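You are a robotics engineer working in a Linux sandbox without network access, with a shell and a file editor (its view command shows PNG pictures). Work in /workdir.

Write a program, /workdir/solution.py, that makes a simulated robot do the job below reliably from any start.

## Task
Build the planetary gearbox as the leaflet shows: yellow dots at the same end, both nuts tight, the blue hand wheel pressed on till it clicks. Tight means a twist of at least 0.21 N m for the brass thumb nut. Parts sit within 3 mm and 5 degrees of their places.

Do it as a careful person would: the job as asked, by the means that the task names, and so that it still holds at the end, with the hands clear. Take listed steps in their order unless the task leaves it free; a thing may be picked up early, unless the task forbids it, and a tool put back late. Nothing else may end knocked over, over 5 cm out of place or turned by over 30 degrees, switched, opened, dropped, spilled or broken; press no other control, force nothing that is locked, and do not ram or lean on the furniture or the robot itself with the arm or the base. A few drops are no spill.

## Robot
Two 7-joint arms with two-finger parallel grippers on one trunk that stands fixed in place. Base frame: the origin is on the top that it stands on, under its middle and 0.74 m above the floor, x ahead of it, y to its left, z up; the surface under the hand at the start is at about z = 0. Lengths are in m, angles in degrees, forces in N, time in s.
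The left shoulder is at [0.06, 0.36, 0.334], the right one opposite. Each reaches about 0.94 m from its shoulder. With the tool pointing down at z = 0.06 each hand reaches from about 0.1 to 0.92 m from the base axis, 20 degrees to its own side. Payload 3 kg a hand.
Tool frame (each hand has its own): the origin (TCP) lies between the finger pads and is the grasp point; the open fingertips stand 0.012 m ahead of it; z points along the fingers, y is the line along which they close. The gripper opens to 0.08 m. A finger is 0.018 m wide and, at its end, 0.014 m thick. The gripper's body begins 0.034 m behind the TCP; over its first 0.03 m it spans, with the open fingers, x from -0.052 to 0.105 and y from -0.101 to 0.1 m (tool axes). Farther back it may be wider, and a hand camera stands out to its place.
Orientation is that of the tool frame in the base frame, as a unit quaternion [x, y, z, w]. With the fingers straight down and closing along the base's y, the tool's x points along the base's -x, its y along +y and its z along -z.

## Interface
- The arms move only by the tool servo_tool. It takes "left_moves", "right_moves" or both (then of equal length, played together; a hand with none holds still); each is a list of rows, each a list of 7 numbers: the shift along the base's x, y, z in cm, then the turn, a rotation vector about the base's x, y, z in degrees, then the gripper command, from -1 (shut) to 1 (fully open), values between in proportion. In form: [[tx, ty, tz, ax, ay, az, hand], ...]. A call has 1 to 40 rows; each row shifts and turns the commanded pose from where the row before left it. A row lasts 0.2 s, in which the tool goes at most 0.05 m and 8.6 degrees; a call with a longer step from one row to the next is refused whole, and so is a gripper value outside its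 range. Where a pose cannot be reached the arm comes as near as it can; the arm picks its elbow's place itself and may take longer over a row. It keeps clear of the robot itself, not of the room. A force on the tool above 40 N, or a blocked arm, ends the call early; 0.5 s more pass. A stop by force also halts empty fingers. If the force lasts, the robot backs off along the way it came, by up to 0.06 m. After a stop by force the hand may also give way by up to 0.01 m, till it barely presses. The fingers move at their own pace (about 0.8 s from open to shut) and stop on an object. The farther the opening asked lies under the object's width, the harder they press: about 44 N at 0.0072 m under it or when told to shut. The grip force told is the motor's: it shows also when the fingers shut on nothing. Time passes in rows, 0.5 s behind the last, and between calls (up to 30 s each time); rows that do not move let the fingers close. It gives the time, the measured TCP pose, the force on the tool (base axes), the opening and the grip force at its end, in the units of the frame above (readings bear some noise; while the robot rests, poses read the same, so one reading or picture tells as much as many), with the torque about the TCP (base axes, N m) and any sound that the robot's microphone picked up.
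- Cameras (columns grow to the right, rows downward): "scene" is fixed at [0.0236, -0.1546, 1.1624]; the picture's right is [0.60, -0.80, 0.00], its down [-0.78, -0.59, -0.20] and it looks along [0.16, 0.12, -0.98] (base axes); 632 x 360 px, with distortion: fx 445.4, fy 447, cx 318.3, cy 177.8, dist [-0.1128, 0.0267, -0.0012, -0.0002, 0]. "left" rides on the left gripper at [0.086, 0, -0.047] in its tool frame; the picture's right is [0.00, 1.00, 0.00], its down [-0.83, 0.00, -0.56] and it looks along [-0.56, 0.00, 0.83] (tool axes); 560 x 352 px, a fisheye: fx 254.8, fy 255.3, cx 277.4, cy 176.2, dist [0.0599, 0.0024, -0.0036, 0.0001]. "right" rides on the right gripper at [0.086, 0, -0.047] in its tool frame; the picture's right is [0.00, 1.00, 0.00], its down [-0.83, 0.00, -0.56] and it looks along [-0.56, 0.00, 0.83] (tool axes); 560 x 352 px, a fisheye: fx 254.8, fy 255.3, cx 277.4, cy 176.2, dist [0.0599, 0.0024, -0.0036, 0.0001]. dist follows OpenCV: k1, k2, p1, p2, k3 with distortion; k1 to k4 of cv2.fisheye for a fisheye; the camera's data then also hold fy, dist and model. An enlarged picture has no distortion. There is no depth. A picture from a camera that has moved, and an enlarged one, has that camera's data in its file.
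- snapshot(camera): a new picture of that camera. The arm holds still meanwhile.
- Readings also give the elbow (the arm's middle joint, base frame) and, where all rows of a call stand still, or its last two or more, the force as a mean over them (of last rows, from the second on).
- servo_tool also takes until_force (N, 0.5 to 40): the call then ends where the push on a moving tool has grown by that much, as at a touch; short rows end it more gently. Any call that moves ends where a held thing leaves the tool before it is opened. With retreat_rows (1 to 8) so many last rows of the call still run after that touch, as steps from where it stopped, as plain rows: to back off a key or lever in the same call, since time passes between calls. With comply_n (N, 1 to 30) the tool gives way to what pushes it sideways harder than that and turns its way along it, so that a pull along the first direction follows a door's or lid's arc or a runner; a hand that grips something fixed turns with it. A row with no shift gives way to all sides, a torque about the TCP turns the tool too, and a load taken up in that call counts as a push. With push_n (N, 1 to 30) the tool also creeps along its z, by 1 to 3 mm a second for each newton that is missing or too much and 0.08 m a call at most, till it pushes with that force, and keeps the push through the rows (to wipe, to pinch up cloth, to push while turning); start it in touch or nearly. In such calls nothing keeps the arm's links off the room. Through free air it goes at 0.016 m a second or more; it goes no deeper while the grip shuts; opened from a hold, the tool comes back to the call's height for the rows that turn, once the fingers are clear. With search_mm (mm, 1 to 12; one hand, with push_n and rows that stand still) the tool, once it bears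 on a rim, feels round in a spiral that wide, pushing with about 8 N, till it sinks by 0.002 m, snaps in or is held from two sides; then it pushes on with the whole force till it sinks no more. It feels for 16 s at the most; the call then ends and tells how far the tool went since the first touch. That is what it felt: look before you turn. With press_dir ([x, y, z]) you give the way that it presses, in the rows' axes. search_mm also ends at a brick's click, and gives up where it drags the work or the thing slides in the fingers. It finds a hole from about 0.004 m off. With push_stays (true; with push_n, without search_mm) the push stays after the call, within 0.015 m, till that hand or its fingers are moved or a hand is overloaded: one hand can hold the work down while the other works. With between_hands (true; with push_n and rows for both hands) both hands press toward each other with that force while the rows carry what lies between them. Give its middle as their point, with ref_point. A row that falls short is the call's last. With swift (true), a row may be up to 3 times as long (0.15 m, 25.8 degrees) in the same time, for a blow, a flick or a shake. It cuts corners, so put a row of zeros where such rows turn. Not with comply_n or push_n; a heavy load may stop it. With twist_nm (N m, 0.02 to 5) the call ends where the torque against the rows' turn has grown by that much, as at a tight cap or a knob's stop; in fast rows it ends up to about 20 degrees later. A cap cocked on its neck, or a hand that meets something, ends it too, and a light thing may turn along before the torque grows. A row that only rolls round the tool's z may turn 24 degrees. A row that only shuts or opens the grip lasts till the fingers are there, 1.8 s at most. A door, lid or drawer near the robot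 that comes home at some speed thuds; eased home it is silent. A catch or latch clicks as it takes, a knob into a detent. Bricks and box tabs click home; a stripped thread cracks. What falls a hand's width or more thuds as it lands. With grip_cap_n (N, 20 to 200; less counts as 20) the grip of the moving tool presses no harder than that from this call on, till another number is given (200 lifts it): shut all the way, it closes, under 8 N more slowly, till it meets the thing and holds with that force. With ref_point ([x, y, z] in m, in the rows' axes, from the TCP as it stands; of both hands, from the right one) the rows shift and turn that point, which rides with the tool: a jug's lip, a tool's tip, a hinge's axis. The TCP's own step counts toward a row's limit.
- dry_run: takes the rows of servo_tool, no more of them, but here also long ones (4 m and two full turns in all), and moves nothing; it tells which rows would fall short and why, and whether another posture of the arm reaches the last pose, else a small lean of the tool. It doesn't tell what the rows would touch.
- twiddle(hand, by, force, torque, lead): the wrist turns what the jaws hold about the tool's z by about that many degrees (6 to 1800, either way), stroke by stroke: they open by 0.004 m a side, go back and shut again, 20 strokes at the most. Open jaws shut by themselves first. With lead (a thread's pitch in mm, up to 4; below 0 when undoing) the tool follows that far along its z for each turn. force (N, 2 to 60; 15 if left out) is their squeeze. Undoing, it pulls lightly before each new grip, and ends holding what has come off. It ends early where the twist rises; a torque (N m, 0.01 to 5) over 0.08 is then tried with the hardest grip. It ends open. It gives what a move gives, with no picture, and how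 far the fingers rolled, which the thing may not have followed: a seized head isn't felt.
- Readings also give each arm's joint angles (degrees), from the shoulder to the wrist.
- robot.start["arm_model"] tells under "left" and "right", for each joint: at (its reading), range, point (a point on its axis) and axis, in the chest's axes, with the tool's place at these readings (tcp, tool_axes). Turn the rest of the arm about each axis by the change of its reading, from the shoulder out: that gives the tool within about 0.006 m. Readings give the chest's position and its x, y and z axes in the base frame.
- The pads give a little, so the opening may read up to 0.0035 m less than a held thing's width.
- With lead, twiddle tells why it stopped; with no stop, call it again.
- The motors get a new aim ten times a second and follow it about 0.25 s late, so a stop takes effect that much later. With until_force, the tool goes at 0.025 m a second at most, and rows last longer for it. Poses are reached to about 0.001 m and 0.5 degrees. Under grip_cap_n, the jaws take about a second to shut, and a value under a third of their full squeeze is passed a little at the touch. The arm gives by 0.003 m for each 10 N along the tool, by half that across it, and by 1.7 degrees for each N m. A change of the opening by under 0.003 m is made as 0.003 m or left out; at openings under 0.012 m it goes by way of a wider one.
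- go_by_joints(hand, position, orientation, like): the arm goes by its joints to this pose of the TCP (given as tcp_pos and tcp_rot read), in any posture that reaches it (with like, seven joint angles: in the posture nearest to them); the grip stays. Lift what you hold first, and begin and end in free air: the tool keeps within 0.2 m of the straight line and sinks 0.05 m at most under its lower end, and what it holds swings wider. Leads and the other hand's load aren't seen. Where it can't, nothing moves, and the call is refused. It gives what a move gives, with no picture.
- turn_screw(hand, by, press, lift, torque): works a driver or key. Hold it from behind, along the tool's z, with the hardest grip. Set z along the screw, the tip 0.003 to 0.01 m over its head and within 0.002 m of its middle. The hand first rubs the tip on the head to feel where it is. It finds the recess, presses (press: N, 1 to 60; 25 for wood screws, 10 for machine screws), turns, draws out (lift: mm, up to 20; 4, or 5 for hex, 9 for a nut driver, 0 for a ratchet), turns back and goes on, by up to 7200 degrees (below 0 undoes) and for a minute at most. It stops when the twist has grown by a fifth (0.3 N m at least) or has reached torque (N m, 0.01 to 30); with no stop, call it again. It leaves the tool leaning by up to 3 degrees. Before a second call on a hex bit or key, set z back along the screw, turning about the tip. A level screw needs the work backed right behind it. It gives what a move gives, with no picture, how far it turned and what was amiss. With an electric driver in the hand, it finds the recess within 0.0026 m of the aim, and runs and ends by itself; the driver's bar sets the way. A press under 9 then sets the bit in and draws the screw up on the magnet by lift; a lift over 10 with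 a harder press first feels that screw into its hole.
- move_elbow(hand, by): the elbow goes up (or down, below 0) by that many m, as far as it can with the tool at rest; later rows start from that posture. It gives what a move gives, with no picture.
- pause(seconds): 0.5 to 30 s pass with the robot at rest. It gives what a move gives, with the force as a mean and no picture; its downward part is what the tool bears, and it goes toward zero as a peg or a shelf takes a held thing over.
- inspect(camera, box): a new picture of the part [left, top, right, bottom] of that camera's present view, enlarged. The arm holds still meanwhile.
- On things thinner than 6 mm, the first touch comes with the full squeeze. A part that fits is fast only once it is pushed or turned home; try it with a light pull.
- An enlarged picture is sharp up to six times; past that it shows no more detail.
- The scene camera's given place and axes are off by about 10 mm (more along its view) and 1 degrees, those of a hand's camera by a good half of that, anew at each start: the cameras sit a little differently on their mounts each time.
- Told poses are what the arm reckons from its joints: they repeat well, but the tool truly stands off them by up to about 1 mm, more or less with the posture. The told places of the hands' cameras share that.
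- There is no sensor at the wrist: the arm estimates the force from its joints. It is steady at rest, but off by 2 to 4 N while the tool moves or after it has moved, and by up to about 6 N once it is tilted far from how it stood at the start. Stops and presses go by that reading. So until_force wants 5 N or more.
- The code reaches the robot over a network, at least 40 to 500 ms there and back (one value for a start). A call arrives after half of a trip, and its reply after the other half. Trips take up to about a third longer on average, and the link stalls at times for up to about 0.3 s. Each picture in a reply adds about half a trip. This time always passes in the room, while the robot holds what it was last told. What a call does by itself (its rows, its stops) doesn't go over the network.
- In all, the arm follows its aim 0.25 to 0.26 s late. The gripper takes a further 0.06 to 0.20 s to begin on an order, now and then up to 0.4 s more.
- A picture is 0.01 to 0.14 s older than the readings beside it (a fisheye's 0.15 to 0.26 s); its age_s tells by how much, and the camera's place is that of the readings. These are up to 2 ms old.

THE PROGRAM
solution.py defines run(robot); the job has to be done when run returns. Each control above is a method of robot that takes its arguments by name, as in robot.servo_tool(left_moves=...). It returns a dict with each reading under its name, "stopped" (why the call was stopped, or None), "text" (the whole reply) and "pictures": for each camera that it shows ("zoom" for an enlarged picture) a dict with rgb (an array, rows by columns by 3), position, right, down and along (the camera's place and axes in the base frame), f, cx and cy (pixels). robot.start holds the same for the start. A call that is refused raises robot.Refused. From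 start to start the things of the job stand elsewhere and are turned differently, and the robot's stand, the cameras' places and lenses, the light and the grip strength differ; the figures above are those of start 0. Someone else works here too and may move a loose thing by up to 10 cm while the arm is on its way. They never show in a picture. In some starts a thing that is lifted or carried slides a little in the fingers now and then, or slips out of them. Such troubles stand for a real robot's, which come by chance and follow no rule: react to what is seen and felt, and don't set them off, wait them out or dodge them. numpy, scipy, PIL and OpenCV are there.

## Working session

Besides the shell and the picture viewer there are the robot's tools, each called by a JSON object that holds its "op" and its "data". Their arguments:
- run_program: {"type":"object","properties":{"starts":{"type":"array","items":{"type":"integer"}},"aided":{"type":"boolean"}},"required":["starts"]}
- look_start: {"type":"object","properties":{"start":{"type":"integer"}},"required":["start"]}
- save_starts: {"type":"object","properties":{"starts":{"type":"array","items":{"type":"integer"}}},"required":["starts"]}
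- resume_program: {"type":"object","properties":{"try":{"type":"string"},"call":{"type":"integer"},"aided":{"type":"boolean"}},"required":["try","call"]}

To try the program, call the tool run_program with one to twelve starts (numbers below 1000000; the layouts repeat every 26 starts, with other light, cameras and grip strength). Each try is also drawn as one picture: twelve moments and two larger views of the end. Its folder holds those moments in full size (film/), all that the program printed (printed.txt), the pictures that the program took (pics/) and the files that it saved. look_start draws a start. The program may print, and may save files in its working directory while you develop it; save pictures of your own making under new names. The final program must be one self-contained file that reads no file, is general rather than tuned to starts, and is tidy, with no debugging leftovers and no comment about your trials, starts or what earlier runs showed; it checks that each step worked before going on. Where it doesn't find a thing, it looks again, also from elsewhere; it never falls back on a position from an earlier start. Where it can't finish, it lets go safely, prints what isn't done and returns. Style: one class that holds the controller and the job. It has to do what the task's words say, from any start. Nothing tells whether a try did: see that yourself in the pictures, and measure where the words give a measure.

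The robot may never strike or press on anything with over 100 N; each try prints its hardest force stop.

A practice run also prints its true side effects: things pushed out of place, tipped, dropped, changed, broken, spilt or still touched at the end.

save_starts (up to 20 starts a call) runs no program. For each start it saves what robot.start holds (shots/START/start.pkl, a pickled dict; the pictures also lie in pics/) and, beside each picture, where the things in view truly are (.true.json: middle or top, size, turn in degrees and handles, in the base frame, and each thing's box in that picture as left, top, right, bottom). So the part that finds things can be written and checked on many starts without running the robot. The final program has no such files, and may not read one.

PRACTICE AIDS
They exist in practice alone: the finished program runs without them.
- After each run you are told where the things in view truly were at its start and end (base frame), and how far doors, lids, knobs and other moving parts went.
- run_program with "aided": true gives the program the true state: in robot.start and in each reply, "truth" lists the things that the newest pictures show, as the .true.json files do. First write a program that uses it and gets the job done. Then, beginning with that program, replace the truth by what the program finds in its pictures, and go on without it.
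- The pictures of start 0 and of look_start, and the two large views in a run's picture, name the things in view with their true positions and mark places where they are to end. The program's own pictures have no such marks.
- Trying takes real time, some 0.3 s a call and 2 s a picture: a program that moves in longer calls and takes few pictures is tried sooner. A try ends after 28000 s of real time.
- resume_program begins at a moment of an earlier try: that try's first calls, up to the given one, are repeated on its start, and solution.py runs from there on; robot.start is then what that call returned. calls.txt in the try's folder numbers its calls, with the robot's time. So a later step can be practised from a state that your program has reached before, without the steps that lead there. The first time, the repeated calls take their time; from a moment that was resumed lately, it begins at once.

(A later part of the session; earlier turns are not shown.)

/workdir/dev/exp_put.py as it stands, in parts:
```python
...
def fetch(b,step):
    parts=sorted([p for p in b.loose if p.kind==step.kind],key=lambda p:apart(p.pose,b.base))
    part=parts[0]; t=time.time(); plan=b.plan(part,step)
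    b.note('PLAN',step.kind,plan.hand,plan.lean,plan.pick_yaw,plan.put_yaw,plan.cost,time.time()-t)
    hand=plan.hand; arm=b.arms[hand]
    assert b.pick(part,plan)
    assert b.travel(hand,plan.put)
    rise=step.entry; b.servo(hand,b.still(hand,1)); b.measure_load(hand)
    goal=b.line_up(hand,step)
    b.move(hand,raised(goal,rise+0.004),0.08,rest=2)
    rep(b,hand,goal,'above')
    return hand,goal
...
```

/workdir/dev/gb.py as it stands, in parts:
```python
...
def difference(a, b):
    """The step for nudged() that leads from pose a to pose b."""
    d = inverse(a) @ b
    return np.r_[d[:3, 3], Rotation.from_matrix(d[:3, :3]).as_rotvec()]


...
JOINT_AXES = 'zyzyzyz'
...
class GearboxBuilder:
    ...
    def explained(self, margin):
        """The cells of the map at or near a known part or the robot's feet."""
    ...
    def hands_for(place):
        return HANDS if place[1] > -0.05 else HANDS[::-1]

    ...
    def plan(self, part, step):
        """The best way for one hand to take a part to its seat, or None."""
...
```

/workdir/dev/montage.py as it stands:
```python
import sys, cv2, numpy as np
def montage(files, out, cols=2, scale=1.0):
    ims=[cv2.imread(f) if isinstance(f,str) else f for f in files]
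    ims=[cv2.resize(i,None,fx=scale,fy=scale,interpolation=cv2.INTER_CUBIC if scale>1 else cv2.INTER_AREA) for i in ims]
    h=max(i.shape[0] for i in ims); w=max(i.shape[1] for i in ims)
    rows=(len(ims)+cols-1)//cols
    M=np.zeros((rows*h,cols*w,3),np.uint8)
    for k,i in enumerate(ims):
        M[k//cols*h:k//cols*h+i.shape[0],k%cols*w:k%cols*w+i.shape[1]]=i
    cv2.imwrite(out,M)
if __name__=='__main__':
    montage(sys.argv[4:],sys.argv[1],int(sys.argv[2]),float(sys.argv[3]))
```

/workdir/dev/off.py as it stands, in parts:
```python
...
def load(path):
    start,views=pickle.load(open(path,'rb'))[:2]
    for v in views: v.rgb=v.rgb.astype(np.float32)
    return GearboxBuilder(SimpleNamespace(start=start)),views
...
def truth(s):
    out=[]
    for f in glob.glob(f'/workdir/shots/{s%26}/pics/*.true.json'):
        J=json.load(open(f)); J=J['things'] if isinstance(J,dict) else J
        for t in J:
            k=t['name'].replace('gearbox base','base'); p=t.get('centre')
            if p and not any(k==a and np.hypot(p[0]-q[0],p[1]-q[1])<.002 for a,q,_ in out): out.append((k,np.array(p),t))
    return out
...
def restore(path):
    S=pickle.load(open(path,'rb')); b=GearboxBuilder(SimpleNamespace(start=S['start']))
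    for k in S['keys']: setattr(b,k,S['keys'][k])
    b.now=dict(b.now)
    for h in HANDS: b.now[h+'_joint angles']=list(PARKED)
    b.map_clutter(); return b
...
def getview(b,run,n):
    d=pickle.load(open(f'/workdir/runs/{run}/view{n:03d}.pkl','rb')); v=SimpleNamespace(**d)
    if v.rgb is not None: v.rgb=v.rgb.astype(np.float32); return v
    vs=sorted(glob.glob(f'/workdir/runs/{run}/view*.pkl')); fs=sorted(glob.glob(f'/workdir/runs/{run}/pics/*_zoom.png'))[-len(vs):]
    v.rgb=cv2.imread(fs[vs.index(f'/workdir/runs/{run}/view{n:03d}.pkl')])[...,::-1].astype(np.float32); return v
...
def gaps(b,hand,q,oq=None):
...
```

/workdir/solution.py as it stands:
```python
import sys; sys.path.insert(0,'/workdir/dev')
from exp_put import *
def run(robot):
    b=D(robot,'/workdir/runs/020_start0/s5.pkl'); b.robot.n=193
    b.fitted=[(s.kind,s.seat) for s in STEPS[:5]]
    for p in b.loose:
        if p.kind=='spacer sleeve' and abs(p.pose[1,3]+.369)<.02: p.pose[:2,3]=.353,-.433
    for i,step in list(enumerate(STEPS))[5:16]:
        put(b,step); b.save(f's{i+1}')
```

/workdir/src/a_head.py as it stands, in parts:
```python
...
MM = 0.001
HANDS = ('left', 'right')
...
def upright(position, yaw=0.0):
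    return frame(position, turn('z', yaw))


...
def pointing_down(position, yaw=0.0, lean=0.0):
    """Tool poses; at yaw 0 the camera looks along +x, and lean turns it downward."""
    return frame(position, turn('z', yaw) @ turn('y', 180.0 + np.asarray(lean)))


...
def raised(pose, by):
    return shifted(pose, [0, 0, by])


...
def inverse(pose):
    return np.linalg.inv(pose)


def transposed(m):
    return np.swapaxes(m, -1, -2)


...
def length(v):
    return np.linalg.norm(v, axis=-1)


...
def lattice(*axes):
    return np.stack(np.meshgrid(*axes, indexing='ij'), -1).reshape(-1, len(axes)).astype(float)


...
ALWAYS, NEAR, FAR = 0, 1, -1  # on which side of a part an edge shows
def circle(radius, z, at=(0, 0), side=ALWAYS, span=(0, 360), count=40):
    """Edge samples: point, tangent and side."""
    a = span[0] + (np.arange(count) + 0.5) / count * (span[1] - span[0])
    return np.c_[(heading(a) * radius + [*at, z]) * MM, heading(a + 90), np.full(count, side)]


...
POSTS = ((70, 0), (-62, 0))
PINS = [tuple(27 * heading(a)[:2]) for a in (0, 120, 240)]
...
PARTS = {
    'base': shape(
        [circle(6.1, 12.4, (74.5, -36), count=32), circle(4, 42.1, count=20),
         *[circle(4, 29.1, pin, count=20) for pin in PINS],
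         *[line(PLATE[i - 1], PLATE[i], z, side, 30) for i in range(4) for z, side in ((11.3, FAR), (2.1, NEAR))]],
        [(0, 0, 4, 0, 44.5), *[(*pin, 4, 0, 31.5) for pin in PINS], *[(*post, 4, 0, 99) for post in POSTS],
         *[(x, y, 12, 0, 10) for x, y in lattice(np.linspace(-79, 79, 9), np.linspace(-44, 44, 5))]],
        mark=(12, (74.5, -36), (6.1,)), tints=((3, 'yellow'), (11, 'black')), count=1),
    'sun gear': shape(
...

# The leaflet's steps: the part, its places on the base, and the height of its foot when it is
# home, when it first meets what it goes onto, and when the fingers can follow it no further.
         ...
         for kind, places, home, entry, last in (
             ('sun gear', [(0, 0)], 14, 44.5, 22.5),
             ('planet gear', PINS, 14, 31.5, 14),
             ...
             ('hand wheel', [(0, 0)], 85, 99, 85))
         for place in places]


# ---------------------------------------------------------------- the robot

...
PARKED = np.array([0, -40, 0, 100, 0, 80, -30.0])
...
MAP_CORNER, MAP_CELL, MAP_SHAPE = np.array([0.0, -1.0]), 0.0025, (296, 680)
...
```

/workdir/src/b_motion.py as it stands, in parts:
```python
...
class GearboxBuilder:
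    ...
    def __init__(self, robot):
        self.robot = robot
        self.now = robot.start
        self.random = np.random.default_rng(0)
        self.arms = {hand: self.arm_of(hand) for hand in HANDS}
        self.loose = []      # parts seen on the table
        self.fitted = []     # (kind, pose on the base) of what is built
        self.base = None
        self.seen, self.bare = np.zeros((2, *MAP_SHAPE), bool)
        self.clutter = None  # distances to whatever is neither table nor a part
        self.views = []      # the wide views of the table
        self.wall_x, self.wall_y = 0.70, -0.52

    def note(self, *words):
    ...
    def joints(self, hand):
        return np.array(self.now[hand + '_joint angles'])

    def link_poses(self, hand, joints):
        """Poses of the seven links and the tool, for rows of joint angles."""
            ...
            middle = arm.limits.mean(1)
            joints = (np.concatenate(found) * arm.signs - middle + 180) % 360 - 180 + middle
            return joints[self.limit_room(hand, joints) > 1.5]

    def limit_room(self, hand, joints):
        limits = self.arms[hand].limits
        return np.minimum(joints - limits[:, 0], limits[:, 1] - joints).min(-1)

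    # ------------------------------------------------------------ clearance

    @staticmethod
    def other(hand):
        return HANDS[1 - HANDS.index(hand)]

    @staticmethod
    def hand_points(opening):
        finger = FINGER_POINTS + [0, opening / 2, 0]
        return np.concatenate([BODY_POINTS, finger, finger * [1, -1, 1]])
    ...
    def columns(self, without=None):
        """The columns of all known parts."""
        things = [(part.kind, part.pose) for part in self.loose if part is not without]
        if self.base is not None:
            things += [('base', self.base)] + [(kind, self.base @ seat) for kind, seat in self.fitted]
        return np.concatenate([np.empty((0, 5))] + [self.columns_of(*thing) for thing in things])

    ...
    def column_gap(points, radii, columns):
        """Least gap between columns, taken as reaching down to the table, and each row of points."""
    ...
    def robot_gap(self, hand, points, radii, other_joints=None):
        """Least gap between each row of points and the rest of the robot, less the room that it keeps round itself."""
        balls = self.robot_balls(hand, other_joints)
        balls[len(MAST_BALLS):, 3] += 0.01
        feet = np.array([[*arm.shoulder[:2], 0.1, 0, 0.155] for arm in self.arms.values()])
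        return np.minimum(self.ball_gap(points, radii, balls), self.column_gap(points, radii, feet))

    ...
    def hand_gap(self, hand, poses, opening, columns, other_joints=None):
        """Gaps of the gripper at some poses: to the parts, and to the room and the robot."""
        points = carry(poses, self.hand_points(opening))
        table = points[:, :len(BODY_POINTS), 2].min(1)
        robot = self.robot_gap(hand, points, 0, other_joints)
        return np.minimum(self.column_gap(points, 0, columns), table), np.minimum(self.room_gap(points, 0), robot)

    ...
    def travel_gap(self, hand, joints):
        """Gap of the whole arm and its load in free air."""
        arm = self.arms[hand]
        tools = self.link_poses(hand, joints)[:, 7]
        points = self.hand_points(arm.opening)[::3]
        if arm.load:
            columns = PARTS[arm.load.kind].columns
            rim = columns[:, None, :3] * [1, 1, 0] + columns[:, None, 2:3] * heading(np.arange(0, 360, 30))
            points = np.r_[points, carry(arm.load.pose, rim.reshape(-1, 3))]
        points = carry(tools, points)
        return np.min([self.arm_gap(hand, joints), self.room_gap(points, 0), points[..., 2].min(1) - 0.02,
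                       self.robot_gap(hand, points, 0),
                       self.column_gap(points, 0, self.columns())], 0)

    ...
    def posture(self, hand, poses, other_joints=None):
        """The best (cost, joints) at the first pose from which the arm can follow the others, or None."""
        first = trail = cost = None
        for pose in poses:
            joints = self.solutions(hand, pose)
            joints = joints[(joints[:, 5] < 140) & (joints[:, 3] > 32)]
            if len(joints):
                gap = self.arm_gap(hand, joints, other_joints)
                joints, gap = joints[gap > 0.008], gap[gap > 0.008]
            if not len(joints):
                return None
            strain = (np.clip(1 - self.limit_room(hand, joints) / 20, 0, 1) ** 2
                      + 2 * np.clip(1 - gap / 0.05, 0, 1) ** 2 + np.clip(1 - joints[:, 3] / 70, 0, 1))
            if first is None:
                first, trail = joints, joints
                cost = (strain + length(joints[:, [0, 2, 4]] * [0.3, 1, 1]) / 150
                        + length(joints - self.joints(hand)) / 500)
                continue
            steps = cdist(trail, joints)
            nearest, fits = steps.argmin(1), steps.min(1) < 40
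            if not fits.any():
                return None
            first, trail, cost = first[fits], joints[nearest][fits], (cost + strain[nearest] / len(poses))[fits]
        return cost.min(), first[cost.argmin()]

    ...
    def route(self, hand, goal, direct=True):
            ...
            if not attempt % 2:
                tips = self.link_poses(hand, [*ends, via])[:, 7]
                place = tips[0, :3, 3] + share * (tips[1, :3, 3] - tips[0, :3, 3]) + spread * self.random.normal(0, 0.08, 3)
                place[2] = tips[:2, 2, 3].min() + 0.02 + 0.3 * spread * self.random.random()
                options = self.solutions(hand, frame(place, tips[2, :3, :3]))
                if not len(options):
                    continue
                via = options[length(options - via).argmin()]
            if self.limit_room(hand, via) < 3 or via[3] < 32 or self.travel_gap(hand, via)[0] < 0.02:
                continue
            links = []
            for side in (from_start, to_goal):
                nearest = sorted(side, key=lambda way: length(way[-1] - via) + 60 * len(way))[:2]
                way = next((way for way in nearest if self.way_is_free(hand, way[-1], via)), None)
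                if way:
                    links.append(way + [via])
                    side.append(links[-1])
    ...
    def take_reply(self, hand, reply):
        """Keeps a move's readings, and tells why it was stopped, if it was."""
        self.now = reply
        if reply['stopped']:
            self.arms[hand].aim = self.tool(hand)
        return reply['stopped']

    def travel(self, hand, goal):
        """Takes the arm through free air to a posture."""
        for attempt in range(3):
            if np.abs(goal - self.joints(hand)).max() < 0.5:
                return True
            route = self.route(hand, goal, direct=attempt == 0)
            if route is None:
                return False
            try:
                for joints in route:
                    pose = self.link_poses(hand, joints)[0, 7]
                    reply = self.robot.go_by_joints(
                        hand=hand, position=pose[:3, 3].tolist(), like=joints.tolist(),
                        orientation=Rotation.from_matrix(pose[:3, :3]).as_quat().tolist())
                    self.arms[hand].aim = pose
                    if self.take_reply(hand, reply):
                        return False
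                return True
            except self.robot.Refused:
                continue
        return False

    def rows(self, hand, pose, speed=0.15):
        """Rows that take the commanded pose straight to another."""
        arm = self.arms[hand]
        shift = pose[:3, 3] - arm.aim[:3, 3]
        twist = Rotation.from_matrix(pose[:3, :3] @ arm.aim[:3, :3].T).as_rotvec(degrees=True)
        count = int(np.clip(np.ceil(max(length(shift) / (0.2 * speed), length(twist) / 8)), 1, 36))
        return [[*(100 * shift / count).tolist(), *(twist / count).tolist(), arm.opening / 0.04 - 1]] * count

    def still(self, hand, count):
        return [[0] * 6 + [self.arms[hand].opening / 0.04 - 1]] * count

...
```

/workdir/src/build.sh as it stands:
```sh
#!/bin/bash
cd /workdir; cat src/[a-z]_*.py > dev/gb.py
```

```bash
cd /workdir; python - <<'E'
p='dev/exp_put.py'; s=open(p).read()
s=s.replace("    part=parts[0]; t=time.time(); plan=b.plan(part,step)\n","    t=time.time(); part,plan=next((p,q) for p in parts for q in [b.plan(p,step)] if q)\n")
open(p,'w').write(s)
E
sed -i 's/    for p in b.loose:/    for p in []:/' solution.py
```

```text
(no output)
```

{"op": "resume_program", "data": {"try": "020_start0", "call": 193, "aided": true}}

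```text
start 0: the program crashed; ended at 339 s after 29 calls; force stops 0; side effects: pg spacer2 is still touched; picture: runs/027_start0/film.png
truly, at the start (base frame, m): gearbox base middle [0.322, -0.176, 0.049], turned -95.0 degrees; sun gear middle [0.148, -0.177, 0.01], turned -163.0 degrees; planet gear middle [0.146, -0.106, 0.01], turned 93.0 degrees; planet gear middle [0.082, 0.112, 0.01], turned 41.0 degrees; planet gear middle [0.113, 0.231, 0.01], turned -78.0 degrees; planet gear middle [0.236, 0.016, 0.01], turned 73.0 degrees; planet gear middle [0.205, 0.101, 0.01], turned -20.0 degrees; planet gear middle [0.285, 0.104, 0.01], turned -113.0 degrees; lower ring gear middle [0.429, 0.053, 0.032], turned -1.0 degrees; upper ring gear middle [0.434, -0.533, 0.027], turned 29.0 degrees; pin bridge middle [0.443, -0.113, 0.013], turned -86.0 degrees; bearing bridge middle [0.447, -0.318, 0.004], turned 105.0 degrees; spacer sleeve middle [0.182, -0.552, 0.013], turned -77.0 degrees; spacer sleeve middle [0.361, -0.369, 0.013], turned 50.0 degrees; spacer sleeve middle [0.203, -0.507, 0.013], turned -124.0 degrees; spacer sleeve middle [0.147, -0.253, 0.013], turned -114.0 degrees
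truly, at the end (base frame, m): gearbox base middle [0.322, -0.176, 0.049], turned -95.0 degrees; sun gear middle [0.321, -0.176, 0.024], turned -74.0 degrees; planet gear middle [0.32, -0.203, 0.024], turned 35.0 degrees; planet gear middle [0.082, 0.112, 0.01], turned 41.0 degrees; planet gear middle [0.113, 0.231, 0.01], turned -78.0 degrees; planet gear middle [0.346, -0.164, 0.024], turned 61.0 degrees; planet gear middle [0.205, 0.101, 0.01], turned -20.0 degrees; planet gear middle [0.299, -0.161, 0.024], turned -157.0 degrees; lower ring gear middle [0.321, -0.176, 0.046], turned -30.0 degrees; upper ring gear middle [0.434, -0.533, 0.027], turned 29.0 degrees; pin bridge middle [0.443, -0.113, 0.013], turned -86.0 degrees; bearing bridge middle [0.447, -0.318, 0.004], turned 105.0 degrees; spacer sleeve middle [0.182, -0.552, 0.013], turned -77.0 degrees; spacer sleeve middle [0.316, -0.246, 0.027], turned 45.0 degrees; spacer sleeve middle [0.203, -0.506, 0.072], turned -124.0 degrees; spacer sleeve middle [0.147, -0.253, 0.013], turned -114.0 degrees
Traceback (most recent call last):
  File "solution.py", line 9, in run
    put(b,step); b.save(f's{i+1}')
    ~~~^^^^^^^^
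  File "/workdir/dev/exp_put.py", line 25, in put
    hand,goal=fetch(b,step); arm=b.arms[hand]
              ~~~~~^^^^^^^^
  File "/workdir/dev/exp_put.py", line 9, in fetch
    assert b.travel(hand,plan.put)
           ~~~~~~~~^^^^^^^^^^^^^^^
AssertionError
```

```bash
cd /workdir; cut -c1-150 runs/027_start0/log.txt
```

```text
[193 298s] PLAN spacer sleeve left 0 300.0 30.0 2.48 1.02
[196 303s] close spacer sleeve [-0.56  2.57 -0.02] 0.93
[198 306s] at grip [-0.19  0.15  0.22]
[199 307s] gripped 16.3 44.0 [0.3, 1.3, 0.4]
[203 311s] in hand [-0.53 -0.1  -0.2   0.22 -0.31 -0.  ] 0.71
[204 311s] base [-0.2   0.05  0.14  0.01 -0.   -0.01] 1.0
[205 313s] above [ 0.06 -0.44 90.84 -0.25  0.12  0.08] [0.8, 1.0, 0.4] [-0.14, -0.04, 0.2] 0.02 
[206 318s] down [-0.84  1.26 27.94 -0.83 -0.6   0.08] [2.5, -2.1, 0.4] [-0.15, -0.03, 0.3] 0.02 
[209 320s] seated [-0.79 -0.36  2.47  0.13 -0.35  0.  ] 0.85
[209 320s] saved s6 28
[209 320s] PLAN spacer sleeve right -18 195.0 255.0 5.45 1.07
[215 334s] close spacer sleeve [ 3.78  0.52 -0.08] 0.88
[217 337s] at grip [-0.08  0.11  0.09]
[218 338s] gripped 16.3 44.2 [-1.1, -1.2, 0.6]
REFUSED go_by_joints [ -1.   4.   7. 155.  88.   7. -75.] it found no way there; nothing moved
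REFUSED go_by_joints [  1.   3.   7. 155.  86.   9. -77.] it found no way there; nothing moved
REFUSED go_by_joints [  1.   4.   7. 155.  86.   7. -77.] it found no way there; nothing moved
```

```bash
cd /workdir; python - <<'E'
p='src/a_head.py'; s=open(p).read()
s=s.replace("circle(6.1, 12.4, (74.5, -36), count=32), circle(4, 42.1, count=20)","circle(6.1, 14, (74.5, -36), count=32), circle(4, 43.6, count=20)").replace("circle(4, 29.1, pin","circle(4, 30.6, pin").replace("((11.3, FAR), (2.1, NEAR))","((12.8, FAR), (3.6, NEAR))")
s=s.replace("[(0, 0, 4, 0, 44.5), *[(*pin, 4, 0, 31.5)","[(0, 0, 4, 0, 45), *[(*pin, 4, 0, 32)").replace("(x, y, 12, 0, 10) for","(x, y, 12, 0, 12) for").replace("mark=(12, (74.5","mark=(14, (74.5")
i=s.index("             ('sun gear', [(0, 0)]"); j=s.index("         for place in places]")
s=s[:i]+"""             ('sun gear', [(0, 0)], 14, 45, 22.5),
             ('planet gear', PINS, 14, 32, 14),
             ('lower ring gear', [(0, 0)], 14, 32, 14),
             ('spacer sleeve', POSTS, 14, 99, 40),
             ('pin bridge', [(0, 0)], 39.4, 99, 39.4),
             ('planet gear', PINS, 47.4, 66, 47.4),
             ('upper ring gear', [(0, 0)], 47.4, 66, 47.4),
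             ('spacer sleeve', POSTS, 47.4, 99, 47.4),
             ('bearing bridge', [(0, 0)], 72.8, 101, 72.8),
             ('ball bearing', [(0, 0)], 75.5, 101, 75.5),
             ('thumb nut', POSTS, 80.8, 99, 80.8),
             ('hand wheel', [(0, 0)], 87, 101, 87))
"""+s[j:]
open(p,'w').write(s)
E
bash src/build.sh
cat > /tmp/a.py <<'E'
import sys,re; sys.path.insert(0,'dev')
from off import *
b=restore('runs/027_start0/s6.pkl')
v=getview(b,'027_start0',215); print(v.joints)
for q in ([-1,4,7,155,88,7,-75],v.joints['right'],[77,3,-71,172,22,7,-15]):
    print(*gaps(b,'right',q))
for h in HANDS: b.now[h+'_joint angles']=list(v.joints[h])
print(b.travel_gap('right',np.linspace(v.joints['right'],[-1,4,7,155,88,7,-75],12))*1000)
for q in np.linspace(v.joints['right'],[-1,4,7,155,88,7,-75],7): print(*gaps(b,'right',q))
E
OMP_NUM_THREADS=1 python /tmp/a.py; tail -4 runs/027_start0/calls.txt
```

```text
{'left': array([  0.5, -39.9,  -0.2,  99.9,  -0.4,  80. , -30. ]), 'right': array([-31.7,  14.2,   7.2, 154.4, 152.2, -28.4, -12.9])}
[ 0.46 -0.38  0.11] {'pole': (256, 3), 'plate': (375, 4), 'other': (520, 3), 'lfoot': (629, 4), 'rfoot': (135, 4), 'own': (109, 4), 'fore': 22, 'low': 222}
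[ 0.2  -0.51  0.09] {'pole': (352, 2), 'plate': (393, 8), 'other': (606, 3), 'lfoot': (699, 8), 'rfoot': (63, 8), 'own': (120, 4), 'fore': 27, 'low': 202}
[ 0.36 -0.36  0.07] {'pole': (232, 3), 'plate': (317, 4), 'other': (489, 4), 'lfoot': (557, 4), 'rfoot': (93, 4), 'own': (23, 4), 'fore': 25, 'low': 192}
[24.12 31.33 47.42 47.63 46.91 47.26 46.49 51.15 54.59 54.68 63.92 69.5 ]
[ 0.2  -0.51  0.09] {'pole': (352, 2), 'plate': (393, 8), 'other': (606, 3), 'lfoot': (699, 8), 'rfoot': (63, 8), 'own': (120, 4), 'fore': 27, 'low': 202}
[ 0.24 -0.52  0.09] {'pole': (340, 2), 'plate': (417, 8), 'other': (588, 3), 'lfoot': (688, 4), 'rfoot': (85, 8), 'own': (120, 4), 'fore': 20, 'low': 201}
[ 0.3  -0.53  0.09] {'pole': (326, 3), 'plate': (404, 4), 'other': (570, 3), 'lfoot': (669, 4), 'rfoot': (112, 7), 'own': (120, 4), 'fore': 15, 'low': 202}
[ 0.35 -0.51  0.09] {'pole': (307, 3), 'plate': (392, 4), 'other': (554, 3), 'lfoot': (654, 4), 'rfoot': (146, 4), 'own': (117, 4), 'fore': 12, 'low': 204}
[ 0.4  -0.48  0.1 ] {'pole': (289, 3), 'plate': (383, 4), 'other': (541, 3), 'lfoot': (643, 4), 'rfoot': (139, 4), 'own': (112, 4), 'fore': 13, 'low': 209}
[ 0.44 -0.43  0.1 ] {'pole': (272, 3), 'plate': (377, 4), 'other': (529, 3), 'lfoot': (635, 4), 'rfoot': (135, 4), 'own': (109, 4), 'fore': 16, 'low': 215}
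[ 0.46 -0.38  0.11] {'pole': (256, 3), 'plate': (375, 4), 'other': (520, 3), 'lfoot': (629, 4), 'rfoot': (135, 4), 'own': (109, 4), 'fore': 22, 'low': 222}
216 334.9 s servo_tool
217 336.7 s servo_tool
218 337.8 s servo_tool
219 338.8 s servo_tool
```

```bash
cd /workdir; cat > /tmp/a.py <<'E'
import sys,re; sys.path.insert(0,'dev')
from off import *
b=restore('runs/027_start0/s6.pkl')
def sv(hand,q):
    L=b.link_poses(hand,np.array(q,float))[0]; ax=np.array([L[i,:3,'xyz'.index(n)] for i,n in enumerate(JOINT_AXES)])
    J=np.r_[np.cross(ax,L[7,:3,3]-L[:7,:3,3]).T,.3*ax.T]; return np.linalg.svd(J)[1][-1]
for q in ([-1,4,7,155,88,7,-75],[1,3,7,155,86,9,-77],[77,3,-71,172,22,7,-15]): print(q,sv('right',q))
acc=[]
for f in glob.glob('runs/0[12]*/view*.pkl'):
    d=pickle.load(open(f,'rb')); h=d['hand']; q=d['joints'][h]; acc.append((round(sv(h,q),4),h,q.round().tolist()))
for f in glob.glob('runs/012*/survey.pkl'):
    for v in pickle.load(open(f,'rb'))[1]: acc.append((round(sv(v.hand,v.joints[v.hand]),4),v.hand,v.joints[v.hand].round().tolist()))
acc.sort(); print(len(acc)); print(*acc[:14],sep='\n'); print(np.percentile([a[0] for a in acc],[10,50,90]))
e=[]
for f in glob.glob('runs/0[12]*/view*.pkl'):
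    d=pickle.load(open(f,'rb')); h=d['hand']; e.append(np.abs(difference(b.link_poses(h,d['joints'][h])[0,7],d['tool'])*U))
print(np.percentile(e,[50,100],axis=0))
E
OMP_NUM_THREADS=1 python /tmp/a.py
```

```text
[-1, 4, 7, 155, 88, 7, -75] 0.0363592538265395
[1, 3, 7, 155, 86, 9, -77] 0.04047911385127993
[77, 3, -71, 172, 22, 7, -15] 0.006919195641061248
173
(np.float64(0.0484), 'left', [43.0, 1.0, 6.0, 166.0, 0.0, 12.0, -11.0])
(np.float64(0.0491), 'left', [65.0, 65.0, 6.0, 51.0, -6.0, 64.0, 10.0])
(np.float64(0.0612), 'left', [52.0, 6.0, 10.0, 158.0, -3.0, 15.0, -84.0])
(np.float64(0.0662), 'right', [72.0, -23.0, -28.0, 164.0, 151.0, -25.0, -150.0])
(np.float64(0.0664), 'right', [73.0, -23.0, -28.0, 164.0, 151.0, -25.0, -149.0])
(np.float64(0.0769), 'right', [-32.0, 14.0, 7.0, 154.0, 152.0, -28.0, -13.0])
(np.float64(0.0916), 'left', [46.0, 34.0, -1.0, 76.0, -8.0, 104.0, -14.0])
(np.float64(0.0922), 'left', [46.0, 33.0, -1.0, 76.0, -8.0, 103.0, -14.0])
(np.float64(0.0923), 'left', [47.0, 33.0, -2.0, 76.0, -8.0, 103.0, -15.0])
(np.float64(0.0925), 'left', [61.0, 41.0, 14.0, 78.0, -21.0, 88.0, -21.0])
(np.float64(0.0929), 'left', [61.0, 41.0, 14.0, 78.0, -21.0, 88.0, -21.0])
(np.float64(0.0931), 'left', [61.0, 41.0, 14.0, 78.0, -21.0, 88.0, -21.0])
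(np.float64(0.0947), 'right', [101.0, -16.0, -57.0, 152.0, -27.0, 53.0, -194.0])
(np.float64(0.1002), 'right', [97.0, -14.0, -52.0, 152.0, -24.0, 52.0, -196.0])
[0.11 0.14 0.17]
[[0.31 0.32 0.33 0.04 0.05 0.05]
 [2.73 2.58 1.54 0.13 0.15 0.16]]
```

```bash
cd /workdir; python - <<'E'
p='src/b_motion.py'; s=open(p).read()
s=s.replace('''        self.views = []      # the wide views of the table
''','''        self.views = []      # the wide views of the table
        self.refused = []    # (hand, posture) that did not work for the present step
''')
s=s.replace('''    # ------------------------------------------------------------ clearance
''','''    def agility(self, hand, joints):
        """How far postures are from one in which the tool cannot move some way."""
        poses = self.link_poses(hand, joints)
        axes = np.stack([poses[:, i, :3, 'xyz'.index(name)] for i, name in enumerate(JOINT_AXES)], 1)
        rates = np.concatenate([np.cross(axes, poses[:, 7:, :3, 3] - poses[:, :7, :3, 3]), 0.3 * axes], 2)
        return np.sqrt(np.abs(np.linalg.eigvalsh(transposed(rates) @ rates)[:, 0]))

    def usable(self, hand, joints):
        """Which postures are sound and unlike those that were refused."""
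        joints = np.atleast_2d(joints)
        good = (joints[:, 5] < 140) & (joints[:, 3] > 32) & (self.agility(hand, joints) > 0.05)
        for side, bad in self.refused:
            good &= (side != hand) | (length(joints - bad) > 25)
        return good

    # ------------------------------------------------------------ clearance
''')
s=s.replace("            joints = joints[(joints[:, 5] < 140) & (joints[:, 3] > 32)]\n","            joints = joints[self.usable(hand, joints)]\n")
s=s.replace("+ 2 * np.clip(1 - gap / 0.05, 0, 1) ** 2 + np.clip(1 - joints[:, 3] / 70, 0, 1))","+ 2 * np.clip(1 - gap / 0.04, 0, 1) ** 2 + np.clip(1 - joints[:, 3] / 70, 0, 1)\n                      + 3 * np.clip(1 - self.agility(hand, joints) / 0.1, 0, 1) ** 2)")
s=s.replace("if self.limit_room(hand, via) < 3 or via[3] < 32 or self.travel_gap","if self.limit_room(hand, via) < 3 or not self.usable(hand, via)[0] or self.travel_gap")
s=s.replace("points[..., 2].min(1) - 0.02,\n","points[..., 2].min(1) - 0.05,\n")
i=s.index("    def travel(self"); j=s.index("    def rows(self")
s=s[:i]+'''    def travel(self, hand, goal):
        """Takes the arm through free air to a posture, and tells whether it got there."""
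        for attempt in range(4):
            if np.abs(goal - self.joints(hand)).max() < 0.5:
                return True
            route = self.route(hand, goal, direct=attempt == 0)
            if route is None:
                break
            try:
                for joints in route:
                    pose = self.link_poses(hand, joints)[0, 7]
                    reply = self.robot.go_by_joints(
                        hand=hand, position=pose[:3, 3].tolist(), like=joints.tolist(),
                        orientation=Rotation.from_matrix(pose[:3, :3]).as_quat().tolist())
                    self.arms[hand].aim = pose
                    if self.take_reply(hand, reply):
                        self.refused += [(hand, joints), (hand, goal)]
                        return False
                return True
            except self.robot.Refused:
                self.refused.append((hand, joints))
        self.refused.append((hand, goal))
        return False

    def can_reach(self, hand, pose):
        """Asks the robot whether the tool can go straight to a pose from the present posture."""
        reply = self.robot.dry_run(**{hand + '_moves': self.rows(hand, pose, 0.1)})
        if 'fall short' in reply['text']:
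            self.refused.append((hand, self.joints(hand)))
        return 'fall short' not in reply['text']

'''+s[j:]
open(p,'w').write(s)

p='src/a_head.py'; s=open(p).read()
i=s.index("# The leaflet's steps"); j=s.index("# ---------------------------------------------------------------- the robot")
s=s[:i]+'''# The leaflet's steps: the part, its places on the base, the height of its foot when it is home and
# when it first meets what it goes onto, and how far it may be left to slide where the hand has no room.
STEPS = [SimpleNamespace(kind=kind, seat=upright(np.array([*place, home]) * MM),
                         entry=(entry - home) * MM, slide=slide * MM)
         for kind, places, home, entry, slide in (
             ('sun gear', [(0, 0)], 14, 45, 12),
             ('planet gear', PINS, 14, 32, 0),
             ('lower ring gear', [(0, 0)], 14, 32, 0),
             ('spacer sleeve', POSTS, 14, 99, 32),
             ('pin bridge', [(0, 0)], 39.4, 99, 0),
             ('planet gear', PINS, 47.4, 66, 0),
             ('upper ring gear', [(0, 0)], 47.4, 66, 0),
             ('spacer sleeve', POSTS, 47.4, 99, 4),
             ('bearing bridge', [(0, 0)], 72.8, 101, 0),
             ('ball bearing', [(0, 0)], 75.5, 101, 0),
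             ('thumb nut', POSTS, 80.8, 99, 0),
             ('hand wheel', [(0, 0)], 87, 101, 0))
         for place in places]
OVER_TABLE, OVER_POSTS = 0.08, 0.125  # heights of a part's foot from which it is lowered


'''+s[j:]
open(p,'w').write(s)
E
cat > src/e_plan.py <<'E'

    # ------------------------------------------------------------ choosing grips

    @staticmethod
    def is_round(kind):
        return not PARTS[kind].mark[1][0]

    def grips(self, kind, lean):
        """Tool poses on a part's own axes; a leaning tool keeps its fingertips as high."""
        slant, yaws = np.radians(lean), np.arange(0, 360, 10.0)
        height = PARTS[kind].grip[1] + 12 * (np.cos(slant) - 1) + 9 * abs(np.sin(slant))
        yaws = yaws if self.is_round(kind) else yaws[np.abs(np.sin(np.radians(yaws))) < 0.7]
        return pointing_down([0, 0, height * MM], yaws, lean)

    @staticmethod
    def wide_opening(kind):
        return min(0.08, (PARTS[kind].grip[0] + 16) * MM)

    @staticmethod
    def slack_opening(kind):
        return (PARTS[kind].grip[0] + 6) * MM

    def stations(self, hand, tools, opening, columns, rise, slide=0.0):
        """Of some tool poses, those that the arm can go down to from above, or to within slide."""
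        stop, (parts, room) = np.zeros(len(tools)), self.hand_gap(hand, tools, opening, columns, PARKED)
        for height in np.arange(2 * MM, slide + MM, 2 * MM):
            blocked = parts < 2 * MM
            if blocked.any():
                stop[blocked] = height
                parts[blocked] = self.hand_gap(hand, raised(tools[blocked], height), opening, columns, PARKED)[0]
        room = np.minimum(room, self.hand_gap(hand, raised(tools, rise), opening, columns, PARKED)[1])
        found = {}
        for k in np.flatnonzero((parts > 1.2 * MM) & (room > 3 * MM)):
            best = self.posture(hand, [raised(tools[k], rise), raised(tools[k], stop[k])], PARKED)
            if best:
                tight = 2 * max(0, 1 - parts[k] / 0.012) ** 2 + 3 * max(0, 1 - room[k] / 0.025) ** 2
                found[k] = SimpleNamespace(cost=best[0] + tight + stop[k] / 0.02, joints=best[1], tool=tools[k], stop=stop[k])
        return found

    def table_stations(self, hand, part, grips):
        return self.stations(hand, part.pose @ grips, self.wide_opening(part.kind), self.columns(without=part), OVER_TABLE)

    def seat_stations(self, hand, step, grips):
        return self.stations(hand, self.base @ step.seat @ grips, self.slack_opening(step.kind), self.columns(),
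                             OVER_POSTS - step.seat[2, 3], step.slide)

    def plan(self, parts, step, seats):
        """The best way to take up one of some parts: for its seat, or to set it down in a better place first.

        seats keeps the stations at the seat for each hand and lean.
        """
        options = []
        for lean in (0, 15, -15, 30, -30):
            grips = self.grips(step.kind, lean)
            for part, hand in [(part, hand) for part in parts for hand in self.hands_for(part.pose[:3, 3])]:
                picks = self.table_stations(hand, part, grips)
                if picks and (hand, lean) not in seats:
                    upright_only = step.kind in ('thumb nut', 'hand wheel')
                    seats[hand, lean] = {} if lean and upright_only else self.seat_stations(hand, step, grips)
                for k, pick in picks.items():
                    onward = min([put.cost + length(pick.joints - put.joints) / 400 + (lean / 15) ** 2
                                  for n, put in seats[hand, lean].items() if n == k or self.is_round(step.kind)] + [DETOUR])
                    options.append(SimpleNamespace(cost=pick.cost + onward + abs(lean) / 30, part=part, hand=hand,
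                                                   grip=grips[k], joints=pick.joints, detour=onward == DETOUR))
                if min([option.cost for option in options] + [np.inf]) < 4 + abs(lean) / 10:
                    return min(options, key=lambda option: option.cost)
        return min(options, key=lambda option: option.cost, default=None)

    def holds(self, load):
        """The tool poses on the axes of a held part, for each way that the part may be turned."""
        return upright([0, 0, 0], np.arange(0, 360, 10.0 if self.is_round(load.kind) else 360.0)) @ inverse(load.pose)

    def resting_place(self, hand, step):
        """A station over free table for the held part, from where it can be taken to its seat, or None."""
        load, seats, options = self.arms[hand].load, {}, []
        size = PARTS[load.kind].radius
        places = lattice(np.arange(0.16, 0.45, 0.03), np.arange(-0.6, 0.3, 0.03), [0.02])
        free = np.minimum(self.column_gap(places[:, None] * [1, 1, 0], 0, self.columns()) - size,
                          self.robot_gap(hand, places[:, None], 0, PARKED) - size)
        unknown = ndimage.binary_opening(~self.bare & ~self.explained(0.018), iterations=3)
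        open_table = MAP_CELL * ndimage.distance_transform_edt(~unknown)
        free = np.minimum(free, open_table[tuple(((places[:, :2] - MAP_CORNER) / MAP_CELL).astype(int).T)] - size)
        handy = length(places[:, :2] - [0.36, -0.1]) - 8 * np.minimum(free, 0.04)
        handy[free < 0.012] = np.inf
        for attempt in range(14):
            if np.isinf(handy.min()) or min([cost for cost, _ in options] + [np.inf]) < 7:
                break
            place = places[handy.argmin()] * [1, 1, 0]
            handy[length(places - place) < 0.05] += 0.3
            for yaw in (0,) if self.is_round(load.kind) else (0, 90, 180, 270):
                part = SimpleNamespace(kind=load.kind, pose=upright(place, yaw))
                downs = self.table_stations(hand, part, self.holds(load))
                onward = self.plan([part], step, seats) if downs else None
                if onward and not onward.detour:
                    down = min(downs.values(), key=lambda station: station.cost)
                    options.append((down.cost + onward.cost, down))
        return min(options, key=lambda option: option[0], default=(0, None))[1]
E
sed -i 's/^OVER_TABLE, OVER_POSTS = .*/&\nDETOUR = 9.0  # what it costs to set a part down on its way, against the strain of awkward grips/' src/a_head.py
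mv src/e_handle.py dev/e_handle_old.py
sed -i 's/reach = np.max(radii) + 0.06\n        low/X/' src/b_motion.py; grep -n "reach = " src/b_motion.py; bash src/build.sh; python -c "
import json;J=json.load(open('shots/3/pics/'+__import__('os').listdir('shots/3/pics')[0].split('.')[0]+'.true.json'));print(str(J)[:600])"; ls shots/3/pics
```

```text
153:        reach = balls[:, 3:] + np.max(radii) + 0.06
163:        reach = np.max(radii) + 0.06
{'time_s': 0.0, 'things': [{'name': 'gearbox base', 'centre': [0.114, -0.16, 0.049], 'size': [0.18, 0.11, 0.098], 'yaw': -100.0, 'tilt': 0, 'foot_top_z': [0.0, 0.099], 'box': [366, 258, 432, 300]}, {'name': 'sun gear', 'centre': [0.178, 0.083, 0.01], 'size': [0.027, 0.027, 0.019], 'yaw': -27.0, 'tilt': 0, 'foot_top_z': [0.0, 0.019], 'box': [307, 262, 317, 272]}, {'name': 'planet gear', 'centre': [0.282, 0.182, 0.01], 'size': [0.033, 0.033, 0.019], 'yaw': 104.0, 'tilt': 0, 'foot_top_z': [0.0, 0.019], 'box': [270, 232, 281, 243]}, {'name': 'planet gear', 'centre': [0.08, 0.108, 0.01], 'size': [0
000_left.json
000_left.png
000_left.true.json
000_right.json
000_right.png
000_right.true.json
000_scene.json
000_scene.png
000_scene.true.json
```

```bash
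cd /workdir; cat > /tmp/a.py <<'E'
import sys,re; sys.path.insert(0,'dev')
from off import *
from collections import Counter
for s in range(26):
    T=truth(s); c=Counter(k for k,_,_ in T)
    print(s,len(T),[k for k in c if k not in PARTS],[k for k in PARTS if c[k]<PARTS[k].count], [(p[:2].tolist(),t['yaw']) for k,p,t in T if k in('base',)])
print({k:t['size'] for s in range(26) for k,p,t in truth(s)})
E
OMP_NUM_THREADS=1 python /tmp/a.py
```

```text
0 16 [] ['ball bearing', 'thumb nut', 'hand wheel'] [([0.322, -0.176], -95.0)]
1 16 [] ['ball bearing', 'thumb nut', 'hand wheel'] [([0.285, -0.088], -65.0)]
2 16 [] ['ball bearing', 'thumb nut', 'hand wheel'] [([0.289, -0.074], 6.0)]
3 16 [] ['ball bearing', 'thumb nut', 'hand wheel'] [([0.114, -0.16], -100.0)]
4 16 [] ['ball bearing', 'thumb nut', 'hand wheel'] [([0.322, -0.118], -91.0)]
5 16 [] ['spacer sleeve', 'thumb nut', 'hand wheel'] [([0.305, -0.19], -90.0)]
6 16 ['brass thumb nut'] ['spacer sleeve', 'thumb nut', 'hand wheel'] [([0.27, 0.003], -89.0)]
7 16 [] ['ball bearing', 'thumb nut', 'hand wheel'] [([0.184, 0.027], 20.0)]
8 16 [] ['ball bearing', 'thumb nut', 'hand wheel'] [([0.317, -0.301], -86.0)]
9 16 [] ['ball bearing', 'thumb nut', 'hand wheel'] [([0.205, 0.038], -168.0)]
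10 16 [] ['ball bearing', 'thumb nut', 'hand wheel'] [([0.304, -0.011], 108.0)]
11 16 [] ['ball bearing', 'thumb nut', 'hand wheel'] [([0.308, -0.195], -85.0)]
12 16 [] ['ball bearing', 'thumb nut', 'hand wheel'] [([0.306, -0.214], -87.0)]
13 16 [] ['ball bearing', 'thumb nut', 'hand wheel'] [([0.279, -0.118], -69.0)]
14 16 [] ['ball bearing', 'thumb nut', 'hand wheel'] [([0.313, -0.119], -87.0)]
15 16 [] ['ball bearing', 'thumb nut', 'hand wheel'] [([0.278, -0.155], 0.0)]
16 16 [] ['ball bearing', 'thumb nut', 'hand wheel'] [([0.26, -0.072], -2.0)]
17 16 [] ['ball bearing', 'thumb nut', 'hand wheel'] [([0.274, -0.099], -97.0)]
18 16 [] ['ball bearing', 'thumb nut', 'hand wheel'] [([0.244, -0.345], 80.0)]
19 16 [] ['ball bearing', 'thumb nut', 'hand wheel'] [([0.273, -0.202], -94.0)]
20 16 [] ['spacer sleeve', 'thumb nut', 'hand wheel'] [([0.267, -0.083], -95.0)]
21 16 [] ['ball bearing', 'thumb nut', 'hand wheel'] [([0.245, -0.136], 90.0)]
22 16 [] ['ball bearing', 'thumb nut', 'hand wheel'] [([0.208, -0.104], 2.0)]
23 16 [] ['ball bearing', 'thumb nut', 'hand wheel'] [([0.292, -0.294], -88.0)]
24 16 [] ['ball bearing', 'thumb nut', 'hand wheel'] [([0.29, -0.084], -91.0)]
25 16 [] ['sun gear', 'thumb nut', 'hand wheel'] [([0.202, -0.121], -179.0)]
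{'base': [0.18, 0.11, 0.098], 'sun gear': [0.027, 0.027, 0.019], 'planet gear': [0.033, 0.033, 0.019], 'lower ring gear': [0.096, 0.097, 0.064], 'upper ring gear': [0.096, 0.097, 0.053], 'pin bridge': [0.155, 0.063, 0.026], 'bearing bridge': [0.155, 0.047, 0.008], 'spacer sleeve': [0.018, 0.017, 0.025], 'ball bearing': [0.035, 0.034, 0.011], 'brass thumb nut': [0.028, 0.028, 0.015]}
```

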